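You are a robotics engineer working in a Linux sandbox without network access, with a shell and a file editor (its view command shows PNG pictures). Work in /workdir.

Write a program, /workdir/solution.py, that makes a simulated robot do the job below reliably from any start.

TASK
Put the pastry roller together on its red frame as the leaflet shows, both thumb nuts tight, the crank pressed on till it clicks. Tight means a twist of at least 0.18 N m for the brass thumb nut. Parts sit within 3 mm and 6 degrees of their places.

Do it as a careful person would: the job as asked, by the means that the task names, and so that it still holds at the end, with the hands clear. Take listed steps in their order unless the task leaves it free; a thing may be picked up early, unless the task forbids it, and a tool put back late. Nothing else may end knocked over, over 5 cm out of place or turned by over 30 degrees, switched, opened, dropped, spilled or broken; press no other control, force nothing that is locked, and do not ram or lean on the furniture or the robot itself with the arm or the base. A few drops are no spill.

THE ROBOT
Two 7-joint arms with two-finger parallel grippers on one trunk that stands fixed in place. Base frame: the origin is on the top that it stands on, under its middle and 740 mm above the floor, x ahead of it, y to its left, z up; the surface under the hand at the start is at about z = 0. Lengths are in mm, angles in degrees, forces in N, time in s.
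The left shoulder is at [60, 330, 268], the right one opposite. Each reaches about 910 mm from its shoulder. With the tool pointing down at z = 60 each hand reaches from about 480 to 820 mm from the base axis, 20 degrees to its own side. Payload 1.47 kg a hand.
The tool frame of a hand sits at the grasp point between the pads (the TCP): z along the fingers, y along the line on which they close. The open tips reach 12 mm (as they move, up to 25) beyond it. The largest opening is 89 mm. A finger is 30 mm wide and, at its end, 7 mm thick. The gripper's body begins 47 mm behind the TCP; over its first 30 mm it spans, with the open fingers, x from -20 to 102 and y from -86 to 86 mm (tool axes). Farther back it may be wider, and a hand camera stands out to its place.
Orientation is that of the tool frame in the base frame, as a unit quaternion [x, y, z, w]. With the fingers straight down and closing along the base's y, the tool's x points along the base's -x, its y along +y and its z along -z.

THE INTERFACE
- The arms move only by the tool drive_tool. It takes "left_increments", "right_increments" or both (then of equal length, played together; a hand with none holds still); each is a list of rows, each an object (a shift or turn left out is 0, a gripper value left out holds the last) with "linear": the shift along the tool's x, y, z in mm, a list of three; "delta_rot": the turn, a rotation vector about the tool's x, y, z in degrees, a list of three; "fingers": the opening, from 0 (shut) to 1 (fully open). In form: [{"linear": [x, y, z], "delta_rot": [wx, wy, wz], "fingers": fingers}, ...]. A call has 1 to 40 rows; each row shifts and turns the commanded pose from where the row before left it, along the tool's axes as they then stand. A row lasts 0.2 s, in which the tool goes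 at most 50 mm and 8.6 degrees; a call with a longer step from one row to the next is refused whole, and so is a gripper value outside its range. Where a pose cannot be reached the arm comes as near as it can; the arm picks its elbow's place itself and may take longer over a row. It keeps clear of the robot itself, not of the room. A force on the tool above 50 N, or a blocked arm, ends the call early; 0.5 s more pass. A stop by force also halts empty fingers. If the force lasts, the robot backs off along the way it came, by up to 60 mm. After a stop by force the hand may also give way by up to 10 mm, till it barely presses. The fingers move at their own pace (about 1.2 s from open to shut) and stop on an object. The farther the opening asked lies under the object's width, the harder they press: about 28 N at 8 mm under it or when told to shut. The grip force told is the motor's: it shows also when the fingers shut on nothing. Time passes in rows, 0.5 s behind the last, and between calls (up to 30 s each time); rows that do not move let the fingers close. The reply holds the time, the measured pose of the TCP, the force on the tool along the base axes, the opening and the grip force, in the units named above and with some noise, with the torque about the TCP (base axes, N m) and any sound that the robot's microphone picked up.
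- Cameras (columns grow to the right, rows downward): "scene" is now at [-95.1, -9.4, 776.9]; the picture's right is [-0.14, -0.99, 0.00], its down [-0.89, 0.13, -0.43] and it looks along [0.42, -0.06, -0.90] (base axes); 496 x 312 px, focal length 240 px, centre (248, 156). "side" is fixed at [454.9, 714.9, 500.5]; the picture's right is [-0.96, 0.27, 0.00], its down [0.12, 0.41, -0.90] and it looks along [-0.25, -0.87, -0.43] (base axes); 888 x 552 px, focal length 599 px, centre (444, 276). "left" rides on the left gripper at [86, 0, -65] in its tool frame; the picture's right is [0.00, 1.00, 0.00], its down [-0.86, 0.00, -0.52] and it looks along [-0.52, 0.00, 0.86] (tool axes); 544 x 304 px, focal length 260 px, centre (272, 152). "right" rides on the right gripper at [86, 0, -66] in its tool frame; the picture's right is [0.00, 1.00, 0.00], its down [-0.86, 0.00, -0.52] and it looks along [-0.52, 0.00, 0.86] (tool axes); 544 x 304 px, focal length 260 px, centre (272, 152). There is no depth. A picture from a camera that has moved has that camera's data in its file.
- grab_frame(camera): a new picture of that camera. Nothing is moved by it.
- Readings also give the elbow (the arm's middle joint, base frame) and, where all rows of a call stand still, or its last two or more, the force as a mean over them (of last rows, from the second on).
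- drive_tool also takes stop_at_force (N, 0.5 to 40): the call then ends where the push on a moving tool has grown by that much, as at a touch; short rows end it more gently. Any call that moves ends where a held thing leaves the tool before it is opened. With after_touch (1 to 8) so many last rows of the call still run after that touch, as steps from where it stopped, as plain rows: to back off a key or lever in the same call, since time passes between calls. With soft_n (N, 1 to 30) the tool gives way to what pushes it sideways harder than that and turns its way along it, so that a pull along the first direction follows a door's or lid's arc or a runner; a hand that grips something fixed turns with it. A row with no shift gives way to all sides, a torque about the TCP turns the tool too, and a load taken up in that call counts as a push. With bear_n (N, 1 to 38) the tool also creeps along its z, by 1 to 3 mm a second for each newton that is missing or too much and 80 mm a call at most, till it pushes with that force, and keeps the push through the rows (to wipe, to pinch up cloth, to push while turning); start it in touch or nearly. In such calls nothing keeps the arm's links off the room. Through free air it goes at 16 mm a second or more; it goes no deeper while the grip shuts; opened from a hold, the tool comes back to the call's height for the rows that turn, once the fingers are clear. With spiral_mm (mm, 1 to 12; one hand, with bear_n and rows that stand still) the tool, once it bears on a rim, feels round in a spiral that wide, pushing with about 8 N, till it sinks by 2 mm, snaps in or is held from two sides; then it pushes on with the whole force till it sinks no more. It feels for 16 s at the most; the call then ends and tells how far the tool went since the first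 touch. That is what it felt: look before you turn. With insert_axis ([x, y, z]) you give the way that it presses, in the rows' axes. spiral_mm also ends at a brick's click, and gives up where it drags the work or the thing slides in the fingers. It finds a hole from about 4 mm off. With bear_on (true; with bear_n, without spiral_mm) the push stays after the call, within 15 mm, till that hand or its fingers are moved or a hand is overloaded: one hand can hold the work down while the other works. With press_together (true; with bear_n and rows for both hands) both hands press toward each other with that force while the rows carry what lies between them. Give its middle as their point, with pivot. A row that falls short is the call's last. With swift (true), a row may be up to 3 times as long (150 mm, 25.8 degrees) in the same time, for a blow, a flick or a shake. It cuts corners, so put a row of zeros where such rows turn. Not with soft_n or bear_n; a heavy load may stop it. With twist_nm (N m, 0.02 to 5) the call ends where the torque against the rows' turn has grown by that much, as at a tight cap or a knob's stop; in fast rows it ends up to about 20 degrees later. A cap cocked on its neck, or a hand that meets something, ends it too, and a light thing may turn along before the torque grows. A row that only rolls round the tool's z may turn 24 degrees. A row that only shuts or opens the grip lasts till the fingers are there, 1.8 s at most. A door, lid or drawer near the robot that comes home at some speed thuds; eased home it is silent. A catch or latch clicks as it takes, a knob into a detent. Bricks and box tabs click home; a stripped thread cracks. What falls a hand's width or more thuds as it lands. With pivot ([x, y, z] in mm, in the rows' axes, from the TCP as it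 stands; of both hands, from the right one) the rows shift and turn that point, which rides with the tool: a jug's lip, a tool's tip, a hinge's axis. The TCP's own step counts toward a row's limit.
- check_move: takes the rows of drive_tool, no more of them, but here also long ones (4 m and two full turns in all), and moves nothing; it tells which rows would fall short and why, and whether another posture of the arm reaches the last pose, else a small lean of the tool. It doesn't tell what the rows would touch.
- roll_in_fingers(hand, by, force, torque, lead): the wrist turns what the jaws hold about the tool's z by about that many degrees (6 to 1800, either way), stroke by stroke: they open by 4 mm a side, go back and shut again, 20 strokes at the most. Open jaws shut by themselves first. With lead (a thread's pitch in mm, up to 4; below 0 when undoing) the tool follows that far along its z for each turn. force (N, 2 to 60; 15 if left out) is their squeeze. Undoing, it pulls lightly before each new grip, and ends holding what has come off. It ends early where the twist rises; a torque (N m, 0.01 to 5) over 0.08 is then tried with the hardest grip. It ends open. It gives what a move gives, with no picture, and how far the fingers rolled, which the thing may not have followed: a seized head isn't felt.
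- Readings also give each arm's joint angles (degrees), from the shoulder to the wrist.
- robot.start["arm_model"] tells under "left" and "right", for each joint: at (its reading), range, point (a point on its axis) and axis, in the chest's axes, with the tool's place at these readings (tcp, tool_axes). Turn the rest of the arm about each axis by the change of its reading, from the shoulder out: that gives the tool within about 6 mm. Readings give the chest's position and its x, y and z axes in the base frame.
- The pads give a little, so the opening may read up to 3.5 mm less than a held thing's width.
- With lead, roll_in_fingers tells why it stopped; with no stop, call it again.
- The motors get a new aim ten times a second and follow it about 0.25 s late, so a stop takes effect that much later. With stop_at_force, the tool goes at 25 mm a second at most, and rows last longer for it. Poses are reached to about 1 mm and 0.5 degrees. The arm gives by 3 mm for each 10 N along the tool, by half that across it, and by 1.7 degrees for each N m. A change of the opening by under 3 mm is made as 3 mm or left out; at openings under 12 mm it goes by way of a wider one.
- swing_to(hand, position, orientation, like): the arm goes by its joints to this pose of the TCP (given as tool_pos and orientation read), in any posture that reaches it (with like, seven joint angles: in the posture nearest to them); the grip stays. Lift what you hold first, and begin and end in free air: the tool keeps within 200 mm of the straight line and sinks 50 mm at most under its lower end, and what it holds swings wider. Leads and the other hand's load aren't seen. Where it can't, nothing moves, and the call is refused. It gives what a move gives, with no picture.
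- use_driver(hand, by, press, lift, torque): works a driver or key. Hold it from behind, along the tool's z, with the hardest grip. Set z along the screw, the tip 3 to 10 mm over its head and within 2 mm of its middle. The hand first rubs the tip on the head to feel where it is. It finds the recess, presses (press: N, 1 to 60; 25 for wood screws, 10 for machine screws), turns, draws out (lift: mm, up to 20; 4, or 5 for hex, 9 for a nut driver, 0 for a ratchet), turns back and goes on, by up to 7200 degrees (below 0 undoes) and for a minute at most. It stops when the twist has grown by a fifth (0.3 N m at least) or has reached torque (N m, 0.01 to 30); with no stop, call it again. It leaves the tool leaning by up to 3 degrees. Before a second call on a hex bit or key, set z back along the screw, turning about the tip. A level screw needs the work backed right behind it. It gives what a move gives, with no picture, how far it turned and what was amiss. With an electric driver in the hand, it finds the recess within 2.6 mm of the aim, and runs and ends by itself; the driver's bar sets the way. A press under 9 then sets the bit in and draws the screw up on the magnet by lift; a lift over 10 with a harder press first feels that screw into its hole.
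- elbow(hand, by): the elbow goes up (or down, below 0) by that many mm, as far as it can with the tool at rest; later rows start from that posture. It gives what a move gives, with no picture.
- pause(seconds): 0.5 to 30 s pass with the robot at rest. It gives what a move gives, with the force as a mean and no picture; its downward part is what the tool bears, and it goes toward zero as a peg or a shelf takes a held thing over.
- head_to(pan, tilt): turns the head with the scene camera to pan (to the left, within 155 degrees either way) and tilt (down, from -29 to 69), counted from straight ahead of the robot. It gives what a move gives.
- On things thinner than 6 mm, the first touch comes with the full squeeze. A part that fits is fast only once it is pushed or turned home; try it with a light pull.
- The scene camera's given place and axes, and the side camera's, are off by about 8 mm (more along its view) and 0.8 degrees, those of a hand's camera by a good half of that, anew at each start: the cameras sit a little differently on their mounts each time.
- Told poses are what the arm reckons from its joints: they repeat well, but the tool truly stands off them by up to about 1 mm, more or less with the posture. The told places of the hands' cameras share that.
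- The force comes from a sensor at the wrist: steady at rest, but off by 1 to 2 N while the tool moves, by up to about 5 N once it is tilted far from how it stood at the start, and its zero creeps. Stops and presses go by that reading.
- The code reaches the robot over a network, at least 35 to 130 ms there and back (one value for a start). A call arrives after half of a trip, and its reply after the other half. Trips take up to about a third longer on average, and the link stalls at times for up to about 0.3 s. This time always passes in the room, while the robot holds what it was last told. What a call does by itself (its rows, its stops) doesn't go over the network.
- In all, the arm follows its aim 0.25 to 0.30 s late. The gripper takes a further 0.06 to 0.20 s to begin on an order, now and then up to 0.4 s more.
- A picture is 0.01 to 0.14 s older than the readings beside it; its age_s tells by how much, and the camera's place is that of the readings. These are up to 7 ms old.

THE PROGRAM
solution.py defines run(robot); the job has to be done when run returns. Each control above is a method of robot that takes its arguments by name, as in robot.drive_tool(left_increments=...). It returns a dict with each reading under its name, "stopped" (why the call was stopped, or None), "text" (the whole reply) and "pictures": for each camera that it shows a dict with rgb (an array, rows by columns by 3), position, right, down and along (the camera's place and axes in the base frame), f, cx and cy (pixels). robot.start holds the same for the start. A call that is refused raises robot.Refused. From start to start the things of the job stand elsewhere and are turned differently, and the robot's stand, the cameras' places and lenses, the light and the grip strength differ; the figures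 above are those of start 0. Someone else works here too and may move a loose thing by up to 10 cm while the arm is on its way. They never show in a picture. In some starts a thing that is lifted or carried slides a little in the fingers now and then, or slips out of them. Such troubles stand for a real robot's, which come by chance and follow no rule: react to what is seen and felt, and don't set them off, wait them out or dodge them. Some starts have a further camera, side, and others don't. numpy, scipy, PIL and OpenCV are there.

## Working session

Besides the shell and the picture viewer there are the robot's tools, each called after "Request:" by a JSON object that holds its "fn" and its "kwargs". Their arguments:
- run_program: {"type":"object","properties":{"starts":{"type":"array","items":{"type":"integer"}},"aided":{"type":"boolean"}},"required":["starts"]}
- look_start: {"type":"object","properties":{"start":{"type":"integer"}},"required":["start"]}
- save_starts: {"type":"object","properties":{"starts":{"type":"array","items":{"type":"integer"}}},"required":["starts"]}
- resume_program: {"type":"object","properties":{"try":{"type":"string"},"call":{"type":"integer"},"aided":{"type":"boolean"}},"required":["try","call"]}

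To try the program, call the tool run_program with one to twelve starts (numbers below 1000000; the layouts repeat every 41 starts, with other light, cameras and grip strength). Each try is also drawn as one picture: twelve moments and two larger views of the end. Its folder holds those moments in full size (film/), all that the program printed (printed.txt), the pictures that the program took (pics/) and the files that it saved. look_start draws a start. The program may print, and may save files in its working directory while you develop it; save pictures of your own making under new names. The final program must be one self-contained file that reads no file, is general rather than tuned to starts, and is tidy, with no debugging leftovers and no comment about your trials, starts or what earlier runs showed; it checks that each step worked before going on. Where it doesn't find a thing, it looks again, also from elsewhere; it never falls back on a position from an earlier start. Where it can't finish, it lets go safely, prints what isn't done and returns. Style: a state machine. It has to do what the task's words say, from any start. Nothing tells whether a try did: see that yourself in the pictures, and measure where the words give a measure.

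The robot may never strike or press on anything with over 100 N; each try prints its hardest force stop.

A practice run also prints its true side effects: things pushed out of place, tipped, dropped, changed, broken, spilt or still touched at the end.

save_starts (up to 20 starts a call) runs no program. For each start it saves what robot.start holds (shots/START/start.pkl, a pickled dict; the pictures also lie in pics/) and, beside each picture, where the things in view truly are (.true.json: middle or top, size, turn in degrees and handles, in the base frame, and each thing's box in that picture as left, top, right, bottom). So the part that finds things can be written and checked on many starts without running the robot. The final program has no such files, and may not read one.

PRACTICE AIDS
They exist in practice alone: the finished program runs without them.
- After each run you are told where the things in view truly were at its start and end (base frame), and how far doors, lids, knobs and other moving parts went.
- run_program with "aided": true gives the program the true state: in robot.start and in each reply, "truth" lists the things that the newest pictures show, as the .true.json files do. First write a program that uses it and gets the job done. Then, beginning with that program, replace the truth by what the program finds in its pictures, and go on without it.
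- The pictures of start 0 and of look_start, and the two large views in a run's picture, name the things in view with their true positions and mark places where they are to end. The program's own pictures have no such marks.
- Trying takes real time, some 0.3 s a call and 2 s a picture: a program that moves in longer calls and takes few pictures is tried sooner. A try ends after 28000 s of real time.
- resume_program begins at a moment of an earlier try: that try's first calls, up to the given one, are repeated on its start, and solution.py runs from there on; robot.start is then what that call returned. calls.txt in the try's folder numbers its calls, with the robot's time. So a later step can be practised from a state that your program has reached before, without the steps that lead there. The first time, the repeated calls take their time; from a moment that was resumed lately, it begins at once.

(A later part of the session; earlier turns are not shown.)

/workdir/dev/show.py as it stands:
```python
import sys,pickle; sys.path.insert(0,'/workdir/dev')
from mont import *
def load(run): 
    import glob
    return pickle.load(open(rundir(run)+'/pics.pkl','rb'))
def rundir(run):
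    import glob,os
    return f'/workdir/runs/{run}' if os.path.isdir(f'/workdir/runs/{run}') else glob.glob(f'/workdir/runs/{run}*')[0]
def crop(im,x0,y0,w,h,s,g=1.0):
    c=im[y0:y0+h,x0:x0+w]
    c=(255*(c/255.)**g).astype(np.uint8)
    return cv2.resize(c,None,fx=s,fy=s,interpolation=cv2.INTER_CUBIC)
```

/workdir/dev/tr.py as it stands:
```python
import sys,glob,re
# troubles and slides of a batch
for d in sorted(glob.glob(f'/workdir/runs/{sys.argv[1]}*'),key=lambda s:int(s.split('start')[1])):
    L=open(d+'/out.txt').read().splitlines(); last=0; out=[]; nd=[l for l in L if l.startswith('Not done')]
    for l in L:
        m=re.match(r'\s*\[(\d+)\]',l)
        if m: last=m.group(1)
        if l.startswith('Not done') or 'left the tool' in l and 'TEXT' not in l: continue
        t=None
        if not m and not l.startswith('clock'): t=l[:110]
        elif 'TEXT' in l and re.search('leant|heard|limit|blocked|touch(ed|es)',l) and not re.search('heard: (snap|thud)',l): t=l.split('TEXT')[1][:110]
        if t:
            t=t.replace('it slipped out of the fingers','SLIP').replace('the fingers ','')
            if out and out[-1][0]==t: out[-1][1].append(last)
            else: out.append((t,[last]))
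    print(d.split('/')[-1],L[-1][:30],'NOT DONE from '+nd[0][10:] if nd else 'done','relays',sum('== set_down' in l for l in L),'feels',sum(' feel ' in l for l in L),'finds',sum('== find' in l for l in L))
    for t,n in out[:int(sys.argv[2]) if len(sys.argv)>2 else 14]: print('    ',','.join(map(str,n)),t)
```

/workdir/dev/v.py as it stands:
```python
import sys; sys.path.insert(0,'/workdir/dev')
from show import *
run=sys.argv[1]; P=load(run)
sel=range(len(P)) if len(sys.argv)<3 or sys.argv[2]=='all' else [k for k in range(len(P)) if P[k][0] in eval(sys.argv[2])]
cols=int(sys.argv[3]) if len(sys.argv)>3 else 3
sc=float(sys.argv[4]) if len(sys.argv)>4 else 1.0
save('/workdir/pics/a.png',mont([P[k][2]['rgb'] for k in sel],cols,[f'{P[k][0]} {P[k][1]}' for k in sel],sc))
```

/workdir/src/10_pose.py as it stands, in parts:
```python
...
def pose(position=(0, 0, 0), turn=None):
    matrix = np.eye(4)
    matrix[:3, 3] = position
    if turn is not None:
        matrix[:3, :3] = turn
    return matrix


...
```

Request:
{"fn": "run_program", "kwargs": {"starts": [15,16,17,19,20,21,23,24], "aided": true}}

```text
start 15: the program ran to its end; ended at 2152 s after 1337 calls; force stops 0; side effects: none; picture: runs/029_start15/film.png
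truly, at the start (base frame, mm): bearing block middle [307.0, 120.0, 15.0], turned 121.0 degrees; bearing block middle [150.0, -63.0, 15.0], turned 55.0 degrees; roller spacer middle [208.0, 71.0, 5.0], turned 104.0 degrees; bearing block middle [113.0, 98.0, 15.0], turned -22.0 degrees; bearing block middle [484.0, 288.0, 15.0], turned -163.0 degrees; roller spacer middle [342.0, 182.0, 5.0], turned 36.0 degrees; wooden drive roller middle [373.0, -200.0, 18.0], turned -89.0 degrees; white top roller middle [372.0, -293.0, 18.0], turned -104.0 degrees; roller bridge middle [454.0, 162.0, 12.0], turned -97.0 degrees; feed chute middle [108.0, -184.0, 9.0], turned 19.0 degrees; brass thumb nut middle [472.0, -32.0, 9.0], turned -67.0 degrees; brass thumb nut middle [139.0, 260.0, 9.0], turned 91.0 degrees; roller crank middle [344.0, -391.0, 10.0], turned 4.0 degrees; pastry roller leaflet middle [616.0, -92.0, 133.0], turned -92.0 degrees; pink tiffin tier middle [325.0, -560.0, 15.0], turned 0.0 degrees
truly, at the end (base frame, mm): bearing block middle [340.0, -131.0, 109.0], turned 90.0 degrees; bearing block middle [341.0, 10.0, 70.0], turned 90.0 degrees; roller spacer middle [341.0, 10.0, 89.0], turned 90.0 degrees; bearing block middle [340.0, -130.0, 70.0], turned -90.0 degrees; bearing block middle [340.0, 10.0, 109.0], turned 90.0 degrees; roller spacer middle [340.0, -130.0, 90.0], turned 90.0 degrees; wooden drive roller middle [341.0, -70.0, 80.0], turned -34.0 degrees; white top roller middle [339.0, -60.0, 118.0], turned -180.0 degrees; roller bridge middle [340.0, -60.0, 136.0], turned 90.0 degrees; feed chute middle [108.0, -184.0, 9.0], turned 19.0 degrees; brass thumb nut middle [300.0, -66.0, 68.0], turned -176.0 degrees; brass thumb nut middle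 [320.0, 10.0, 157.0], turned 121.0 degrees; roller crank middle [344.0, -391.0, 10.0], turned 4.0 degrees; blue tiffin lid middle [325.0, -688.0, 14.0], turned 0.0 degrees; stamp spring middle [390.0, 612.0, 11.0], turned -90.0 degrees; stamp spring middle [390.0, 540.0, 11.0], turned -90.0 degrees
Not done: chute
Not done: crank
clock 2151.7 real 2747 cpu 235

start 16: the program ran to its end; ended at 785 s after 526 calls; force stops 0; side effects: none; picture: runs/029_start16/film.png
truly, at the start (base frame, mm): bearing block middle [325.0, 241.0, 15.0], turned 5.0 degrees; bearing block middle [274.0, 177.0, 15.0], turned -108.0 degrees; roller spacer middle [463.0, 20.0, 5.0], turned -108.0 degrees; bearing block middle [133.0, 228.0, 15.0], turned 100.0 degrees; bearing block middle [208.0, -47.0, 15.0], turned -23.0 degrees; roller spacer middle [141.0, 182.0, 5.0], turned 108.0 degrees; wooden drive roller middle [360.0, -215.0, 18.0], turned -74.0 degrees; white top roller middle [348.0, -310.0, 18.0], turned -87.0 degrees; roller bridge middle [409.0, 108.0, 12.0], turned -178.0 degrees; feed chute middle [189.0, -337.0, 9.0], turned 75.0 degrees; brass thumb nut middle [431.0, 308.0, 9.0], turned -69.0 degrees; brass thumb nut middle [395.0, 227.0, 9.0], turned -76.0 degrees; roller crank middle [397.0, -392.0, 10.0], turned -5.0 degrees; pastry roller leaflet middle [618.0, -43.0, 133.0], turned -90.0 degrees
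truly, at the end (base frame, mm): bearing block middle [340.0, -130.0, 70.0], turned 89.0 degrees; bearing block middle [340.0, 10.0, 70.0], turned -90.0 degrees; roller spacer middle [463.0, 20.0, 5.0], turned -108.0 degrees; bearing block middle [133.0, 228.0, 15.0], turned 100.0 degrees; bearing block middle [175.0, -69.0, 7.0], turned -50.0 degrees; roller spacer middle [141.0, 182.0, 5.0], turned 108.0 degrees; wooden drive roller middle [370.0, -272.0, 18.0], turned 91.0 degrees; white top roller middle [348.0, -310.0, 18.0], turned -87.0 degrees; roller bridge middle [409.0, 108.0, 12.0], turned -178.0 degrees; feed chute middle [189.0, -337.0, 9.0], turned 75.0 degrees; brass thumb nut middle [431.0, 308.0, 9.0], turned -69.0 degrees; brass thumb nut middle [395.0, 227.0, 9.0], turned -76.0 degrees; roller crank middle [397.0, -392.0, 10.0], turned -5.0 degrees; blue tiffin lid middle [325.0, -688.0, 14.0], turned 0.0 degrees; stamp spring middle [390.0, 612.0, 11.0], turned -90.0 degrees; stamp spring middle [390.0, 540.0, 11.0], turned -90.0 degrees
Not done: chute
Not done: crank
clock 784.7 real 1087 cpu 107

start 17: the program ran to its end; ended at 1097 s after 700 calls; force stops 0; side effects: none; picture: runs/029_start17/film.png
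truly, at the start (base frame, mm): bearing block middle [156.0, -95.0, 15.0], turned 77.0 degrees; bearing block middle [210.0, 23.0, 15.0], turned 141.0 degrees; roller spacer middle [444.0, -81.0, 5.0], turned -41.0 degrees; bearing block middle [229.0, 265.0, 15.0], turned 72.0 degrees; bearing block middle [546.0, 226.0, 15.0], turned 21.0 degrees; roller spacer middle [436.0, -1.0, 5.0], turned 13.0 degrees; wooden drive roller middle [390.0, -220.0, 18.0], turned -90.0 degrees; white top roller middle [393.0, -290.0, 18.0], turned -87.0 degrees; roller bridge middle [377.0, 159.0, 12.0], turned 165.0 degrees; feed chute middle [197.0, -210.0, 9.0], turned -175.0 degrees; brass thumb nut middle [447.0, 267.0, 9.0], turned -108.0 degrees; brass thumb nut middle [213.0, 156.0, 9.0], turned 145.0 degrees; roller crank middle [246.0, -372.0, 10.0], turned 37.0 degrees; pastry roller leaflet middle [600.0, -78.0, 133.0], turned -91.0 degrees; pink tiffin tier middle [325.0, -560.0, 15.0], turned 0.0 degrees
truly, at the end (base frame, mm): bearing block middle [156.0, -95.0, 15.0], turned 77.0 degrees; bearing block middle [340.0, 10.0, 70.0], turned 91.0 degrees; roller spacer middle [340.0, 10.0, 90.0], turned 90.0 degrees; bearing block middle [229.0, 265.0, 15.0], turned 72.0 degrees; bearing block middle [340.0, -131.0, 70.0], turned -90.0 degrees; roller spacer middle [160.0, 10.0, 5.0], turned -60.0 degrees; wooden drive roller middle [346.0, -71.0, 86.0], turned -177.0 degrees; white top roller middle [393.0, -290.0, 18.0], turned -87.0 degrees; roller bridge middle [377.0, 159.0, 12.0], turned 165.0 degrees; feed chute middle [197.0, -210.0, 9.0], turned -175.0 degrees; brass thumb nut middle [447.0, 267.0, 9.0], turned -108.0 degrees; brass thumb nut middle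 [213.0, 156.0, 9.0], turned 145.0 degrees; roller crank middle [246.0, -372.0, 10.0], turned 37.0 degrees; blue tiffin lid middle [325.0, -688.0, 14.0], turned 0.0 degrees; stamp spring middle [390.0, 612.0, 11.0], turned -90.0 degrees; stamp spring middle [390.0, 540.0, 11.0], turned -90.0 degrees
Not done: chute
Not done: crank
clock 1096.8 real 1665 cpu 76

start 19: the program ran to its end; ended at 1121 s after 701 calls; force stops 0; side effects: none; picture: runs/029_start19/film.png
truly, at the start (base frame, mm): bearing block middle [253.0, 94.0, 15.0], turned -162.0 degrees; bearing block middle [381.0, -6.0, 15.0], turned 107.0 degrees; roller spacer middle [229.0, -13.0, 5.0], turned 83.0 degrees; bearing block middle [454.0, -141.0, 15.0], turned -41.0 degrees; bearing block middle [117.0, 188.0, 15.0], turned -94.0 degrees; roller spacer middle [354.0, -272.0, 5.0], turned 97.0 degrees; wooden drive roller middle [392.0, -322.0, 18.0], turned -91.0 degrees; white top roller middle [358.0, -393.0, 18.0], turned -77.0 degrees; roller bridge middle [414.0, 100.0, 12.0], turned -174.0 degrees; feed chute middle [196.0, -284.0, 9.0], turned -96.0 degrees; brass thumb nut middle [474.0, -204.0, 9.0], turned -77.0 degrees; brass thumb nut middle [403.0, 189.0, 9.0], turned 116.0 degrees; roller crank middle [313.0, -500.0, 10.0], turned -8.0 degrees; pastry roller leaflet middle [619.0, -178.0, 133.0], turned -89.0 degrees; yellow stamp shell middle [360.0, 270.0, 17.0], turned -90.0 degrees; green stamp shell middle [440.0, 270.0, 17.0], turned -100.0 degrees
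truly, at the end (base frame, mm): bearing block middle [341.0, -230.0, 70.0], turned 90.0 degrees; bearing block middle [390.0, -12.0, 27.0], turned 120.0 degrees; roller spacer middle [340.0, -90.0, 90.0], turned -91.0 degrees; bearing block middle [340.0, -90.0, 70.0], turned -90.0 degrees; bearing block middle [341.0, -90.0, 109.0], turned -90.0 degrees; roller spacer middle [340.0, -230.0, 90.0], turned 90.0 degrees; wooden drive roller middle [341.0, -171.0, 80.0], turned -180.0 degrees; white top roller middle [358.0, -393.0, 18.0], turned -77.0 degrees; roller bridge middle [414.0, 100.0, 12.0], turned -174.0 degrees; feed chute middle [196.0, -284.0, 9.0], turned -96.0 degrees; brass thumb nut middle [460.0, -230.0, 9.0], turned -17.0 degrees; brass thumb nut middle [403.0, 189.0, 9.0], turned 116.0 degrees; roller crank middle [313.0, -500.0, 10.0], turned -8.0 degrees; pink tiffin tier middle [325.0, -660.0, 15.0], turned 0.0 degrees; stamp spring middle [390.0, 512.0, 11.0], turned -90.0 degrees; stamp spring middle [390.0, 440.0, 11.0], turned -90.0 degrees
Not done: chute
Not done: crank
clock 1121.3 real 1587 cpu 194

start 20: the program ran to its end; ended at 942 s after 698 calls; force stops 0; side effects: none; picture: runs/029_start20/film.png
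truly, at the start (base frame, mm): bearing block middle [179.0, -124.0, 15.0], turned 2.0 degrees; bearing block middle [117.0, -96.0, 15.0], turned 86.0 degrees; roller spacer middle [413.0, 18.0, 5.0], turned 66.0 degrees; bearing block middle [293.0, 201.0, 15.0], turned -70.0 degrees; bearing block middle [384.0, -73.0, 15.0], turned 56.0 degrees; roller spacer middle [103.0, 156.0, 5.0], turned -85.0 degrees; wooden drive roller middle [318.0, -202.0, 18.0], turned -88.0 degrees; white top roller middle [279.0, -282.0, 18.0], turned -90.0 degrees; roller bridge middle [407.0, 233.0, 12.0], turned -94.0 degrees; feed chute middle [232.0, -376.0, 9.0], turned 82.0 degrees; brass thumb nut middle [310.0, 134.0, 9.0], turned 142.0 degrees; brass thumb nut middle [323.0, 272.0, 9.0], turned 110.0 degrees; roller crank middle [365.0, -368.0, 10.0], turned 18.0 degrees; pastry roller leaflet middle [569.0, -43.0, 133.0], turned -90.0 degrees; pink tiffin tier middle [275.0, -560.0, 15.0], turned 0.0 degrees
truly, at the end (base frame, mm): bearing block middle [290.0, -130.0, 70.0], turned 90.0 degrees; bearing block middle [187.0, -26.0, 7.0], turned -34.0 degrees; roller spacer middle [419.0, -190.0, 5.0], turned -60.0 degrees; bearing block middle [290.0, 10.0, 70.0], turned -90.0 degrees; bearing block middle [408.0, -170.0, 7.0], turned 120.0 degrees; roller spacer middle [103.0, 156.0, 5.0], turned -85.0 degrees; wooden drive roller middle [290.0, -69.0, 80.0], turned 180.0 degrees; white top roller middle [279.0, -282.0, 18.0], turned -90.0 degrees; roller bridge middle [407.0, 233.0, 12.0], turned -94.0 degrees; feed chute middle [232.0, -376.0, 9.0], turned 82.0 degrees; brass thumb nut middle [310.0, 134.0, 9.0], turned 142.0 degrees; brass thumb nut middle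 [323.0, 272.0, 9.0], turned 110.0 degrees; roller crank middle [365.0, -368.0, 10.0], turned 18.0 degrees; stamp spring middle [340.0, 612.0, 11.0], turned -90.0 degrees; stamp spring middle [340.0, 540.0, 11.0], turned -90.0 degrees; blue tiffin lid middle [275.0, -688.0, 14.0], turned 0.0 degrees
Not done: chute
Not done: crank
clock 942.0 real 1458 cpu 107

start 21: the program ran to its end; ended at 974 s after 613 calls; force stops 0; side effects: none; picture: runs/029_start21/film.png
truly, at the start (base frame, mm): bearing block middle [192.0, -15.0, 15.0], turned 3.0 degrees; bearing block middle [438.0, -61.0, 15.0], turned 99.0 degrees; roller spacer middle [321.0, 289.0, 5.0], turned 65.0 degrees; bearing block middle [170.0, -110.0, 15.0], turned -35.0 degrees; bearing block middle [218.0, 152.0, 15.0], turned -160.0 degrees; roller spacer middle [179.0, 292.0, 5.0], turned 30.0 degrees; wooden drive roller middle [364.0, -203.0, 18.0], turned -84.0 degrees; white top roller middle [383.0, -289.0, 18.0], turned -103.0 degrees; roller bridge middle [461.0, 144.0, 12.0], turned 87.0 degrees; feed chute middle [31.0, -192.0, 9.0], turned 144.0 degrees; brass thumb nut middle [259.0, 78.0, 9.0], turned 86.0 degrees; brass thumb nut middle [84.0, 99.0, 9.0], turned 42.0 degrees; roller crank middle [379.0, -383.0, 10.0], turned -18.0 degrees; pastry roller leaflet middle [618.0, -69.0, 133.0], turned -90.0 degrees; pink tiffin tier middle [325.0, -560.0, 15.0], turned 0.0 degrees; blue tiffin lid middle [325.0, -688.0, 14.0], turned 0.0 degrees
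truly, at the end (base frame, mm): bearing block middle [340.0, 10.0, 70.0], turned -90.0 degrees; bearing block middle [293.0, -3.0, 70.0], turned 86.0 degrees; roller spacer middle [339.0, 10.0, 90.0], turned 90.0 degrees; bearing block middle [340.0, -131.0, 70.0], turned 90.0 degrees; bearing block middle [268.0, 166.0, 7.0], turned 97.0 degrees; roller spacer middle [340.0, -130.0, 101.0], turned 90.0 degrees; wooden drive roller middle [340.0, -72.0, 80.0], turned -31.0 degrees; white top roller middle [383.0, -289.0, 18.0], turned -103.0 degrees; roller bridge middle [461.0, 144.0, 12.0], turned 87.0 degrees; feed chute middle [31.0, -192.0, 9.0], turned 144.0 degrees; brass thumb nut middle [259.0, 78.0, 9.0], turned 86.0 degrees; brass thumb nut middle [84.0, 99.0, 9.0], turned 42.0 degrees; roller crank middle [379.0, -383.0, 10.0], turned -18.0 degrees; blue tiffin lid middle [325.0, -688.0, 14.0], turned 0.0 degrees; green stamp plunger middle [280.0, 710.0, 34.0], turned -78.0 degrees; orange stamp plunger middle [360.0, 710.0, 34.0], turned -70.0 degrees
Not done: chute
Not done: crank
clock 974.1 real 1406 cpu 86

start 23: the program ran to its end; ended at 1493 s after 770 calls; force stops 1, the hardest at 50 N; side effects: none; picture: runs/029_start23/film.png
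truly, at the start (base frame, mm): bearing block middle [163.0, 42.0, 15.0], turned -146.0 degrees; bearing block middle [495.0, 251.0, 15.0], turned 162.0 degrees; roller spacer middle [425.0, -121.0, 5.0], turned 161.0 degrees; bearing block middle [235.0, 112.0, 15.0], turned -62.0 degrees; bearing block middle [157.0, 125.0, 15.0], turned -94.0 degrees; roller spacer middle [175.0, 249.0, 5.0], turned -109.0 degrees; wooden drive roller middle [326.0, -199.0, 18.0], turned -83.0 degrees; white top roller middle [323.0, -275.0, 18.0], turned -88.0 degrees; roller bridge middle [399.0, 156.0, 12.0], turned -89.0 degrees; feed chute middle [123.0, -133.0, 9.0], turned 107.0 degrees; brass thumb nut middle [398.0, -15.0, 9.0], turned 152.0 degrees; brass thumb nut middle [267.0, 252.0, 9.0], turned -48.0 degrees; roller crank middle [379.0, -349.0, 10.0], turned -11.0 degrees; pastry roller leaflet middle [567.0, -48.0, 133.0], turned -93.0 degrees; pink tiffin tier middle [275.0, -560.0, 15.0], turned 0.0 degrees; blue tiffin lid middle [275.0, -688.0, 14.0], turned 0.0 degrees
truly, at the end (base frame, mm): bearing block middle [289.0, 10.0, 70.0], turned -90.0 degrees; bearing block middle [290.0, -130.0, 109.0], turned 90.0 degrees; roller spacer middle [289.0, 10.0, 89.0], turned -90.0 degrees; bearing block middle [290.0, -130.0, 70.0], turned -90.0 degrees; bearing block middle [290.0, 10.0, 109.0], turned -90.0 degrees; roller spacer middle [290.0, -130.0, 89.0], turned 90.0 degrees; wooden drive roller middle [290.0, -68.0, 79.0], turned -180.0 degrees; white top roller middle [290.0, -60.0, 118.0], turned 0.0 degrees; roller bridge middle [290.0, -60.0, 136.0], turned -90.0 degrees; feed chute middle [233.0, -60.0, 102.0], turned 90.0 degrees; brass thumb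 nut middle [310.0, -130.0, 157.0], turned -8.0 degrees; brass thumb nut middle [270.0, 10.0, 157.0], turned -157.0 degrees; roller crank middle [288.0, -176.0, 54.0], turned 180.0 degrees; stamp spring middle [340.0, 612.0, 11.0], turned -90.0 degrees; blue tiffin lid middle [275.0, -688.0, 14.0], turned 0.0 degrees; stamp spring middle [340.0, 540.0, 11.0], turned -90.0 degrees
[766] t=1487 == withdraw (crank)
  [767] travel right [ 300. -700.  330.] 207
clock 1492.9 real 2116 cpu 93

start 24: the program ran to its end; ended at 1493 s after 755 calls; force stops 4, the hardest at 74 N; side effects: none; picture: runs/029_start24/film.png
truly, at the start (base frame, mm): bearing block middle [409.0, 333.0, 15.0], turned -103.0 degrees; bearing block middle [381.0, 41.0, 15.0], turned 162.0 degrees; roller spacer middle [416.0, -82.0, 5.0], turned -38.0 degrees; bearing block middle [148.0, 205.0, 15.0], turned -124.0 degrees; bearing block middle [205.0, 300.0, 15.0], turned -163.0 degrees; roller spacer middle [241.0, 219.0, 5.0], turned 31.0 degrees; wooden drive roller middle [320.0, -151.0, 18.0], turned -92.0 degrees; white top roller middle [340.0, -236.0, 18.0], turned -93.0 degrees; roller bridge middle [409.0, 222.0, 12.0], turned -83.0 degrees; feed chute middle [118.0, 16.0, 9.0], turned 111.0 degrees; brass thumb nut middle [326.0, 152.0, 9.0], turned -136.0 degrees; brass thumb nut middle [429.0, 6.0, 9.0], turned -168.0 degrees; roller crank middle [324.0, -309.0, 10.0], turned 13.0 degrees; pastry roller leaflet middle [569.0, -10.0, 133.0], turned -90.0 degrees; green stamp shell middle [390.0, 420.0, 17.0], turned -100.0 degrees; yellow stamp shell middle [310.0, 420.0, 17.0], turned -90.0 degrees
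truly, at the end (base frame, mm): bearing block middle [289.0, 60.0, 70.0], turned -90.0 degrees; bearing block middle [290.0, -80.0, 70.0], turned -90.0 degrees; roller spacer middle [289.0, 60.0, 89.0], turned -90.0 degrees; bearing block middle [290.0, 60.0, 109.0], turned -91.0 degrees; bearing block middle [290.0, -80.0, 109.0], turned -90.0 degrees; roller spacer middle [290.0, -80.0, 89.0], turned -90.0 degrees; wooden drive roller middle [290.0, -18.0, 80.0], turned -179.0 degrees; white top roller middle [291.0, -9.0, 118.0], turned 0.0 degrees; roller bridge middle [290.0, -10.0, 136.0], turned 90.0 degrees; feed chute middle [234.0, -10.0, 102.0], turned 90.0 degrees; brass thumb nut middle [310.0, -80.0, 157.0], turned 47.0 degrees; brass thumb nut middle [270.0, 60.0, 157.0], turned -128.0 degrees; roller crank middle [293.0, -126.0, 54.0], turned 1.0 degrees; stamp spring middle [340.0, 590.0, 11.0], turned -90.0 degrees; orange stamp button middle [400.0, 590.0, 10.0], turned -90.0 degrees; stamp spring middle [340.0, 518.0, 11.0], turned -90.0 degrees
[752] t=1487 == withdraw (crank)
  [753] travel right [ 300. -700.  330.] 207
clock 1492.8 real 2298 cpu 139
```

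```bash
cd /workdir; python3 dev/tr.py 029 30 | grep -v "SLIP$" | cut -c1-140
```

```text
029_start15 clock 2151.7 real 2747 cpu 235 NOT DONE from right thumb nut relays 6 feels 1 finds 23
     55 FORCED DROP lift lower left block
     117 FORCED DROP offer lower right block
     183 FORCED DROP travel wooden roller
     269 FORCED DROP offer left spacer
     390 FORCED DROP lift upper left block
     491 FORCED DROP lift upper right block
     597 FORCED DROP travel white roller
     688 FORCED DROP offer left thumb nut
     758,779 right thumb nut: no hand can get at it
     1278 right thumb nut: it is not to be found
     1334 right thumb nut: it has been tried too often
029_start16 clock 784.7 real 1087 cpu 107 NOT DONE from wooden roller relays 0 feels 0 finds 8
     55 FORCED DROP travel lower left block
     116 FORCED DROP lift lower right block
     178 FORCED DROP travel wooden roller
     192 wooden roller: no hand can get at it
     300 wooden roller: it is not to be found
     320,396 wooden roller: no hand can get at it
     504 wooden roller: it is not to be found
     523 wooden roller: no hand can get at it
029_start17 clock 1096.8 real 1665 cpu 76 NOT DONE from right spacer relays 11 feels 13 finds 6
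     120 FORCED DROP offer wooden roller
     148,166 wooden roller: it is not in its place
     202 FORCED DROP travel left spacer
     257 FORCED DROP offer right spacer
     328,364,400,438,472,507,546,582,618,655,689 right spacer: it does not go on
029_start19 clock 1121.3 real 1587 cpu 194 NOT DONE from upper right block relays 3 feels 2 finds 16
     59 FORCED DROP travel lower left block
     124 FORCED DROP travel lower right block
     180 FORCED DROP travel wooden roller
     489,515,546,555,580,589,614,625,696 upper right block: no hand can get at it
029_start20 clock 942.0 real 1458 cpu 107 NOT DONE from left spacer relays 13 feels 1 finds 4
     59 FORCED DROP travel lower left block
     134 FORCED DROP travel lower right block
     273,284,293,303,318,329,342,377,391,402,415 left spacer: met something on the way down
     694 left spacer: it has been tried too often
029_start21 clock 974.1 real 1406 cpu 86 NOT DONE from right spacer relays 5 feels 9 finds 11
     55 FORCED DROP offer lower left block
     93,128,162 lower left block: it does not go on
     217 FORCED DROP travel lower right block
     281 FORCED DROP travel wooden roller
     321 wooden roller: it does not go on
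     381 FORCED DROP offer left spacer
     484,502,520,538,556,574,592,610 right spacer: it has stuck on its way
029_start23 clock 1492.9 real 2116 cpu 93 done relays 5 feels 6 finds 9
     134 FORCED DROP offer wooden roller
     165 FORCED DROP travel left spacer
     277 FORCED DROP offer upper left block
     366 FORCED DROP lift upper right block
     376  stopped in row 8 (right hand): the force on the tool passed its limit at 50 N (the readings are from after th
     376 upper right block: the right arm: stopped in row 8 (right hand): the force on the tool passed its limit at 50 
     456 FORCED DROP travel white roller
     547 FORCED DROP offer left thumb nut
     693 FORCED DROP travel chute
029_start24 clock 1492.8 real 2298 cpu 139 done relays 4 feels 10 finds 7
     144 FORCED DROP offer wooden roller
     372 FORCED DROP offer white roller
     474 FORCED DROP travel right thumb nut
     576 FORCED DROP travel chute
     609  stopped in row 5 (left hand): the force on the tool passed its limit at 64 N (the readings are from after the
     610  stopped in row 5 (left hand): the force on the tool passed its limit at 68 N (the readings are from after the
     631 chute: it is not in its place
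     661  stopped in row 5 (left hand): the force on the tool passed its limit at 74 N (the readings are from after the
     662  stopped in row 5 (left hand): the force on the tool passed its limit at 68 N (the readings are from after the
     681 chute: it is not in its place
```

```bash
cd /workdir && cat > dev/seg.sh <<'E'
#!/bin/bash
# seg.sh RUN from to [exclude]
awk -v a=$2 -v b=$3 '{ if (match($0,/\[[0-9]+\]/)) { n=substr($0,RSTART+1,RLENGTH-2)+0 } if (n>=a && n<=b) print }' /workdir/runs/$1/out.txt | grep -v "${4:-zzzz}" | sed 's/; the commanded pose.*//; s/stopped in row/row/; s/the force on the tool changed by as much as was asked/touch/; s/  */ /g' | cut -c1-${5:-150}
E
chmod +x dev/seg.sh; dev/seg.sh 029_start24 585 632 "aside\|aim\|sighting"; python3 dev/v.py 029_start24 "range(598,632)" 4 0.7
```

```text
 [587] travel left [145.12 65.06 216. ] 216
[590] t=1149 == choose (chute)
 [590] try chute True left 2.71 [128.51 52.69 9. ] [ 0. 0. -1.] 21.5
 [591] travel left [178.4 73.99 135.22] 216
[592] t=1155 == approach (chute)
 [593] confirm chute [128.57 52.7 8.81] [ 0.09 0.01 -0.12 0. -0. 0.04] [0.77 0.73 0.82 1. 0.99 1. ]
 [595] confirm chute [128.53 52.68 8.76] [-0.03 -0.01 -0.21 0. -0. -0.04] [0.7 0.72 0.81 0.97 0.97 1. ]
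 [597] at grasp [-0.1 1.22 0.32] [0.1 0.3 0.6]
[597] t=1160 == grasp (chute)
 [600] gripped 4.0 [0.2 0.2 0.8] [ 0.55 0.18 -0.01 0. -0. 0.26] [0.66 0.77 0.68]
 [603] load 4.0 [0.91 0.83 0.91] [-0.06 -0.23 0.48] [0. 0. 0.]
[603] t=1165 == offer (chute)
 [604] travel left [234.31 43.73 173.91] 225
 [606] load 4.0 [0.67 0.74 0.74] [-0.2 -0.2 0.66] [-0.2 -0.2 0.66]
 [608] load 4.0 [0.47 0.39 0.5 ] [-0. 0.03 0.01] [ 1.02 -0.17 74.28]
 [608] SLID
 [608] target [-0.84 0.16 0.02 0. 0. 0.2 ] [0.62 0.07]
 [609] TEXT row 5 (left hand): the force on the tool passed its limit at 64 N (the readings are from after the stop)
 [610] TEXT row 5 (left hand): the force on the tool passed its limit at 68 N (the readings are from after the stop)
[610] t=1175 == lower (chute)
 [611] TEXT row 3 (left hand): touch
 [611] sink 34.35 [-22.52 -2.87] [-0.3 0. 2.1] [ 0.01 -0.09 0. ] False
 [612] TEXT the left tool went since the first touch: [-10.8, 3.8, -4.2]
 [612] feel 21.99 [-11.3 3.8 -4.5] None
 [613] TEXT row 2 (left hand): touch
 [613] sink 22.14 [-0.7 0.5] [-0.8 0.7 1.9] [-0.04 -0.12 0.01] False
 [614] TEXT the left tool went since the first touch: [-10.6, 0.6, 0.6]
 [614] feel 14.14 [-10.4 0.4 0.2] None
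 [615] TEXT row 3 (left hand): touch
 [615] sink 15.56 [ 1.3 -0.3] [ 0.7 -0.3 1.2] [-0.01 -0.11 -0.04] False
 [616] TEXT the left tool went since the first touch: [-0.6, 1.5, -5.6]
 [616] TEXT row 8 (left hand): it sank and bears again, or is held from two sides
 [616] feel 2.33 [-0.5 1.5 -6. ] row 8 (left hand): it sank and bears again, or is held from two sides
 [617] TEXT row 2 (left hand): touch
 [617] sink 3.26 [-0. -0.4] [ 0.5 -0.2 1.2] [-0.01 -0.05 -0.03] False
 [618] TEXT the left tool went since the first touch: [-0.6, 3.8, -8.9]
 [618] TEXT row 8 (left hand): it sank and bears again, or is held from two sides
 [618] feel -12.36 [-0.3 3.9 -8.9] row 8 (left hand): it sank and bears again, or is held from two sides
[620] t=1229 == withdraw_from_part (chute)
[622] t=1232 == inspect (chute)
 [623] on frame 1.4 [-0.01 -0.04 1.4 0.3 -0.17 0.21] [0.09 0.07 0.3 0.44 0.09]
 [624] travel left [226. -10.01 242.7 ] 207
 [627] travel left [242.2 -10.01 242.7 ] 243
 [631] on frame 2.14 [-1.73 -0.02 -2.87 0.93 0.91 0.61] [0.3 0.38 0.21 1. 0.25]
chute: it is not in its place
[631] t=1243 == recover (chute)
[632] t=1246 == choose (chute)
[632] t=1246 == find (chute)
```

View /workdir/pics/a.png

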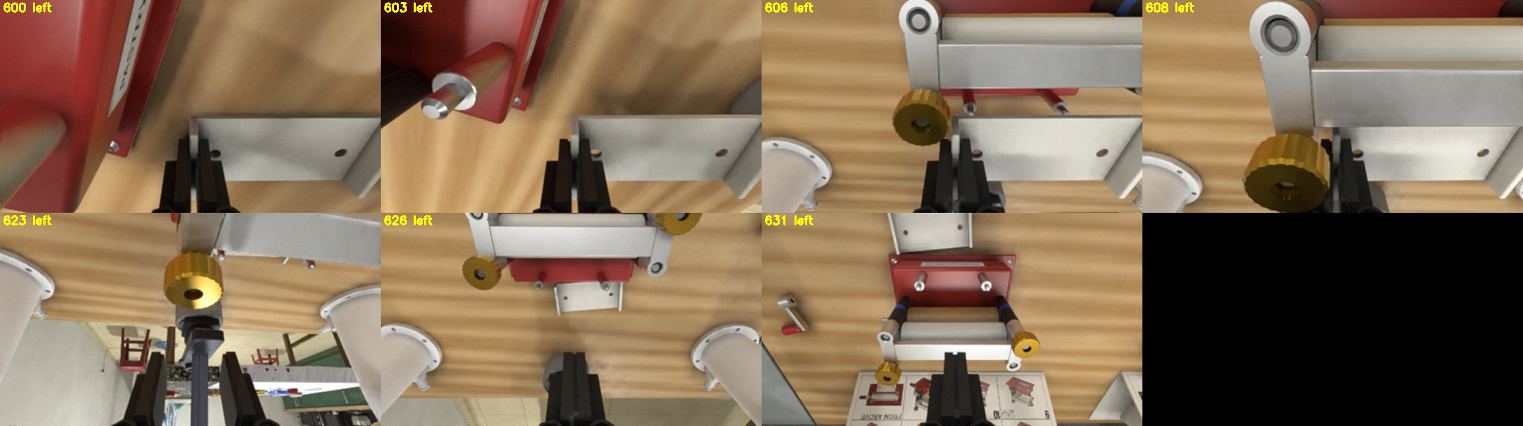

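```bash
cd /workdir; ls; ls dev dev/src src 2>/dev/null; wc -l dev/src/* src/* 2>/dev/null; ls runs | tail -20
```

```text
dev
pics
runs
shots
solution.py
src
start0
dev:
base.py
bench.py
bshow.py
build.py
e1.py
e2.py
e3.py
e_survey.py
ed.py
exp.py
g1.py
g2.py
g3.py
geo.py
kin0.py
kin1.py
lab.py
logwrap.py
mont.py
par.pkl
par2.pkl
plotlay.py
seg.sh
show.py
src_026
t_cal.py
t_find.py
t_fing.py
t_grips.py
t_map.py
t_plan.py
t_room.py
tr.py
truth.py
v.py
x.py
x_drop.py

src:
00_head.py
10_pose.py
20_solids.py
30_things.py
40_vision.py
45_find.py
50_arm.py
60_room.py
70_plan.py
80_job.py
   12 src/00_head.py
   71 src/10_pose.py
  173 src/20_solids.py
  168 src/30_things.py
  207 src/40_vision.py
  151 src/45_find.py
  191 src/50_arm.py
  150 src/60_room.py
  236 src/70_plan.py
  603 src/80_job.py
 1962 total
026_start5
026_start6
026_start7
026_start8
027_start2
027_start3
027_start5
027_start7
028_start11
028_start12
028_start14
028_start9
029_start15
029_start16
029_start17
029_start19
029_start20
029_start21
029_start23
029_start24
```

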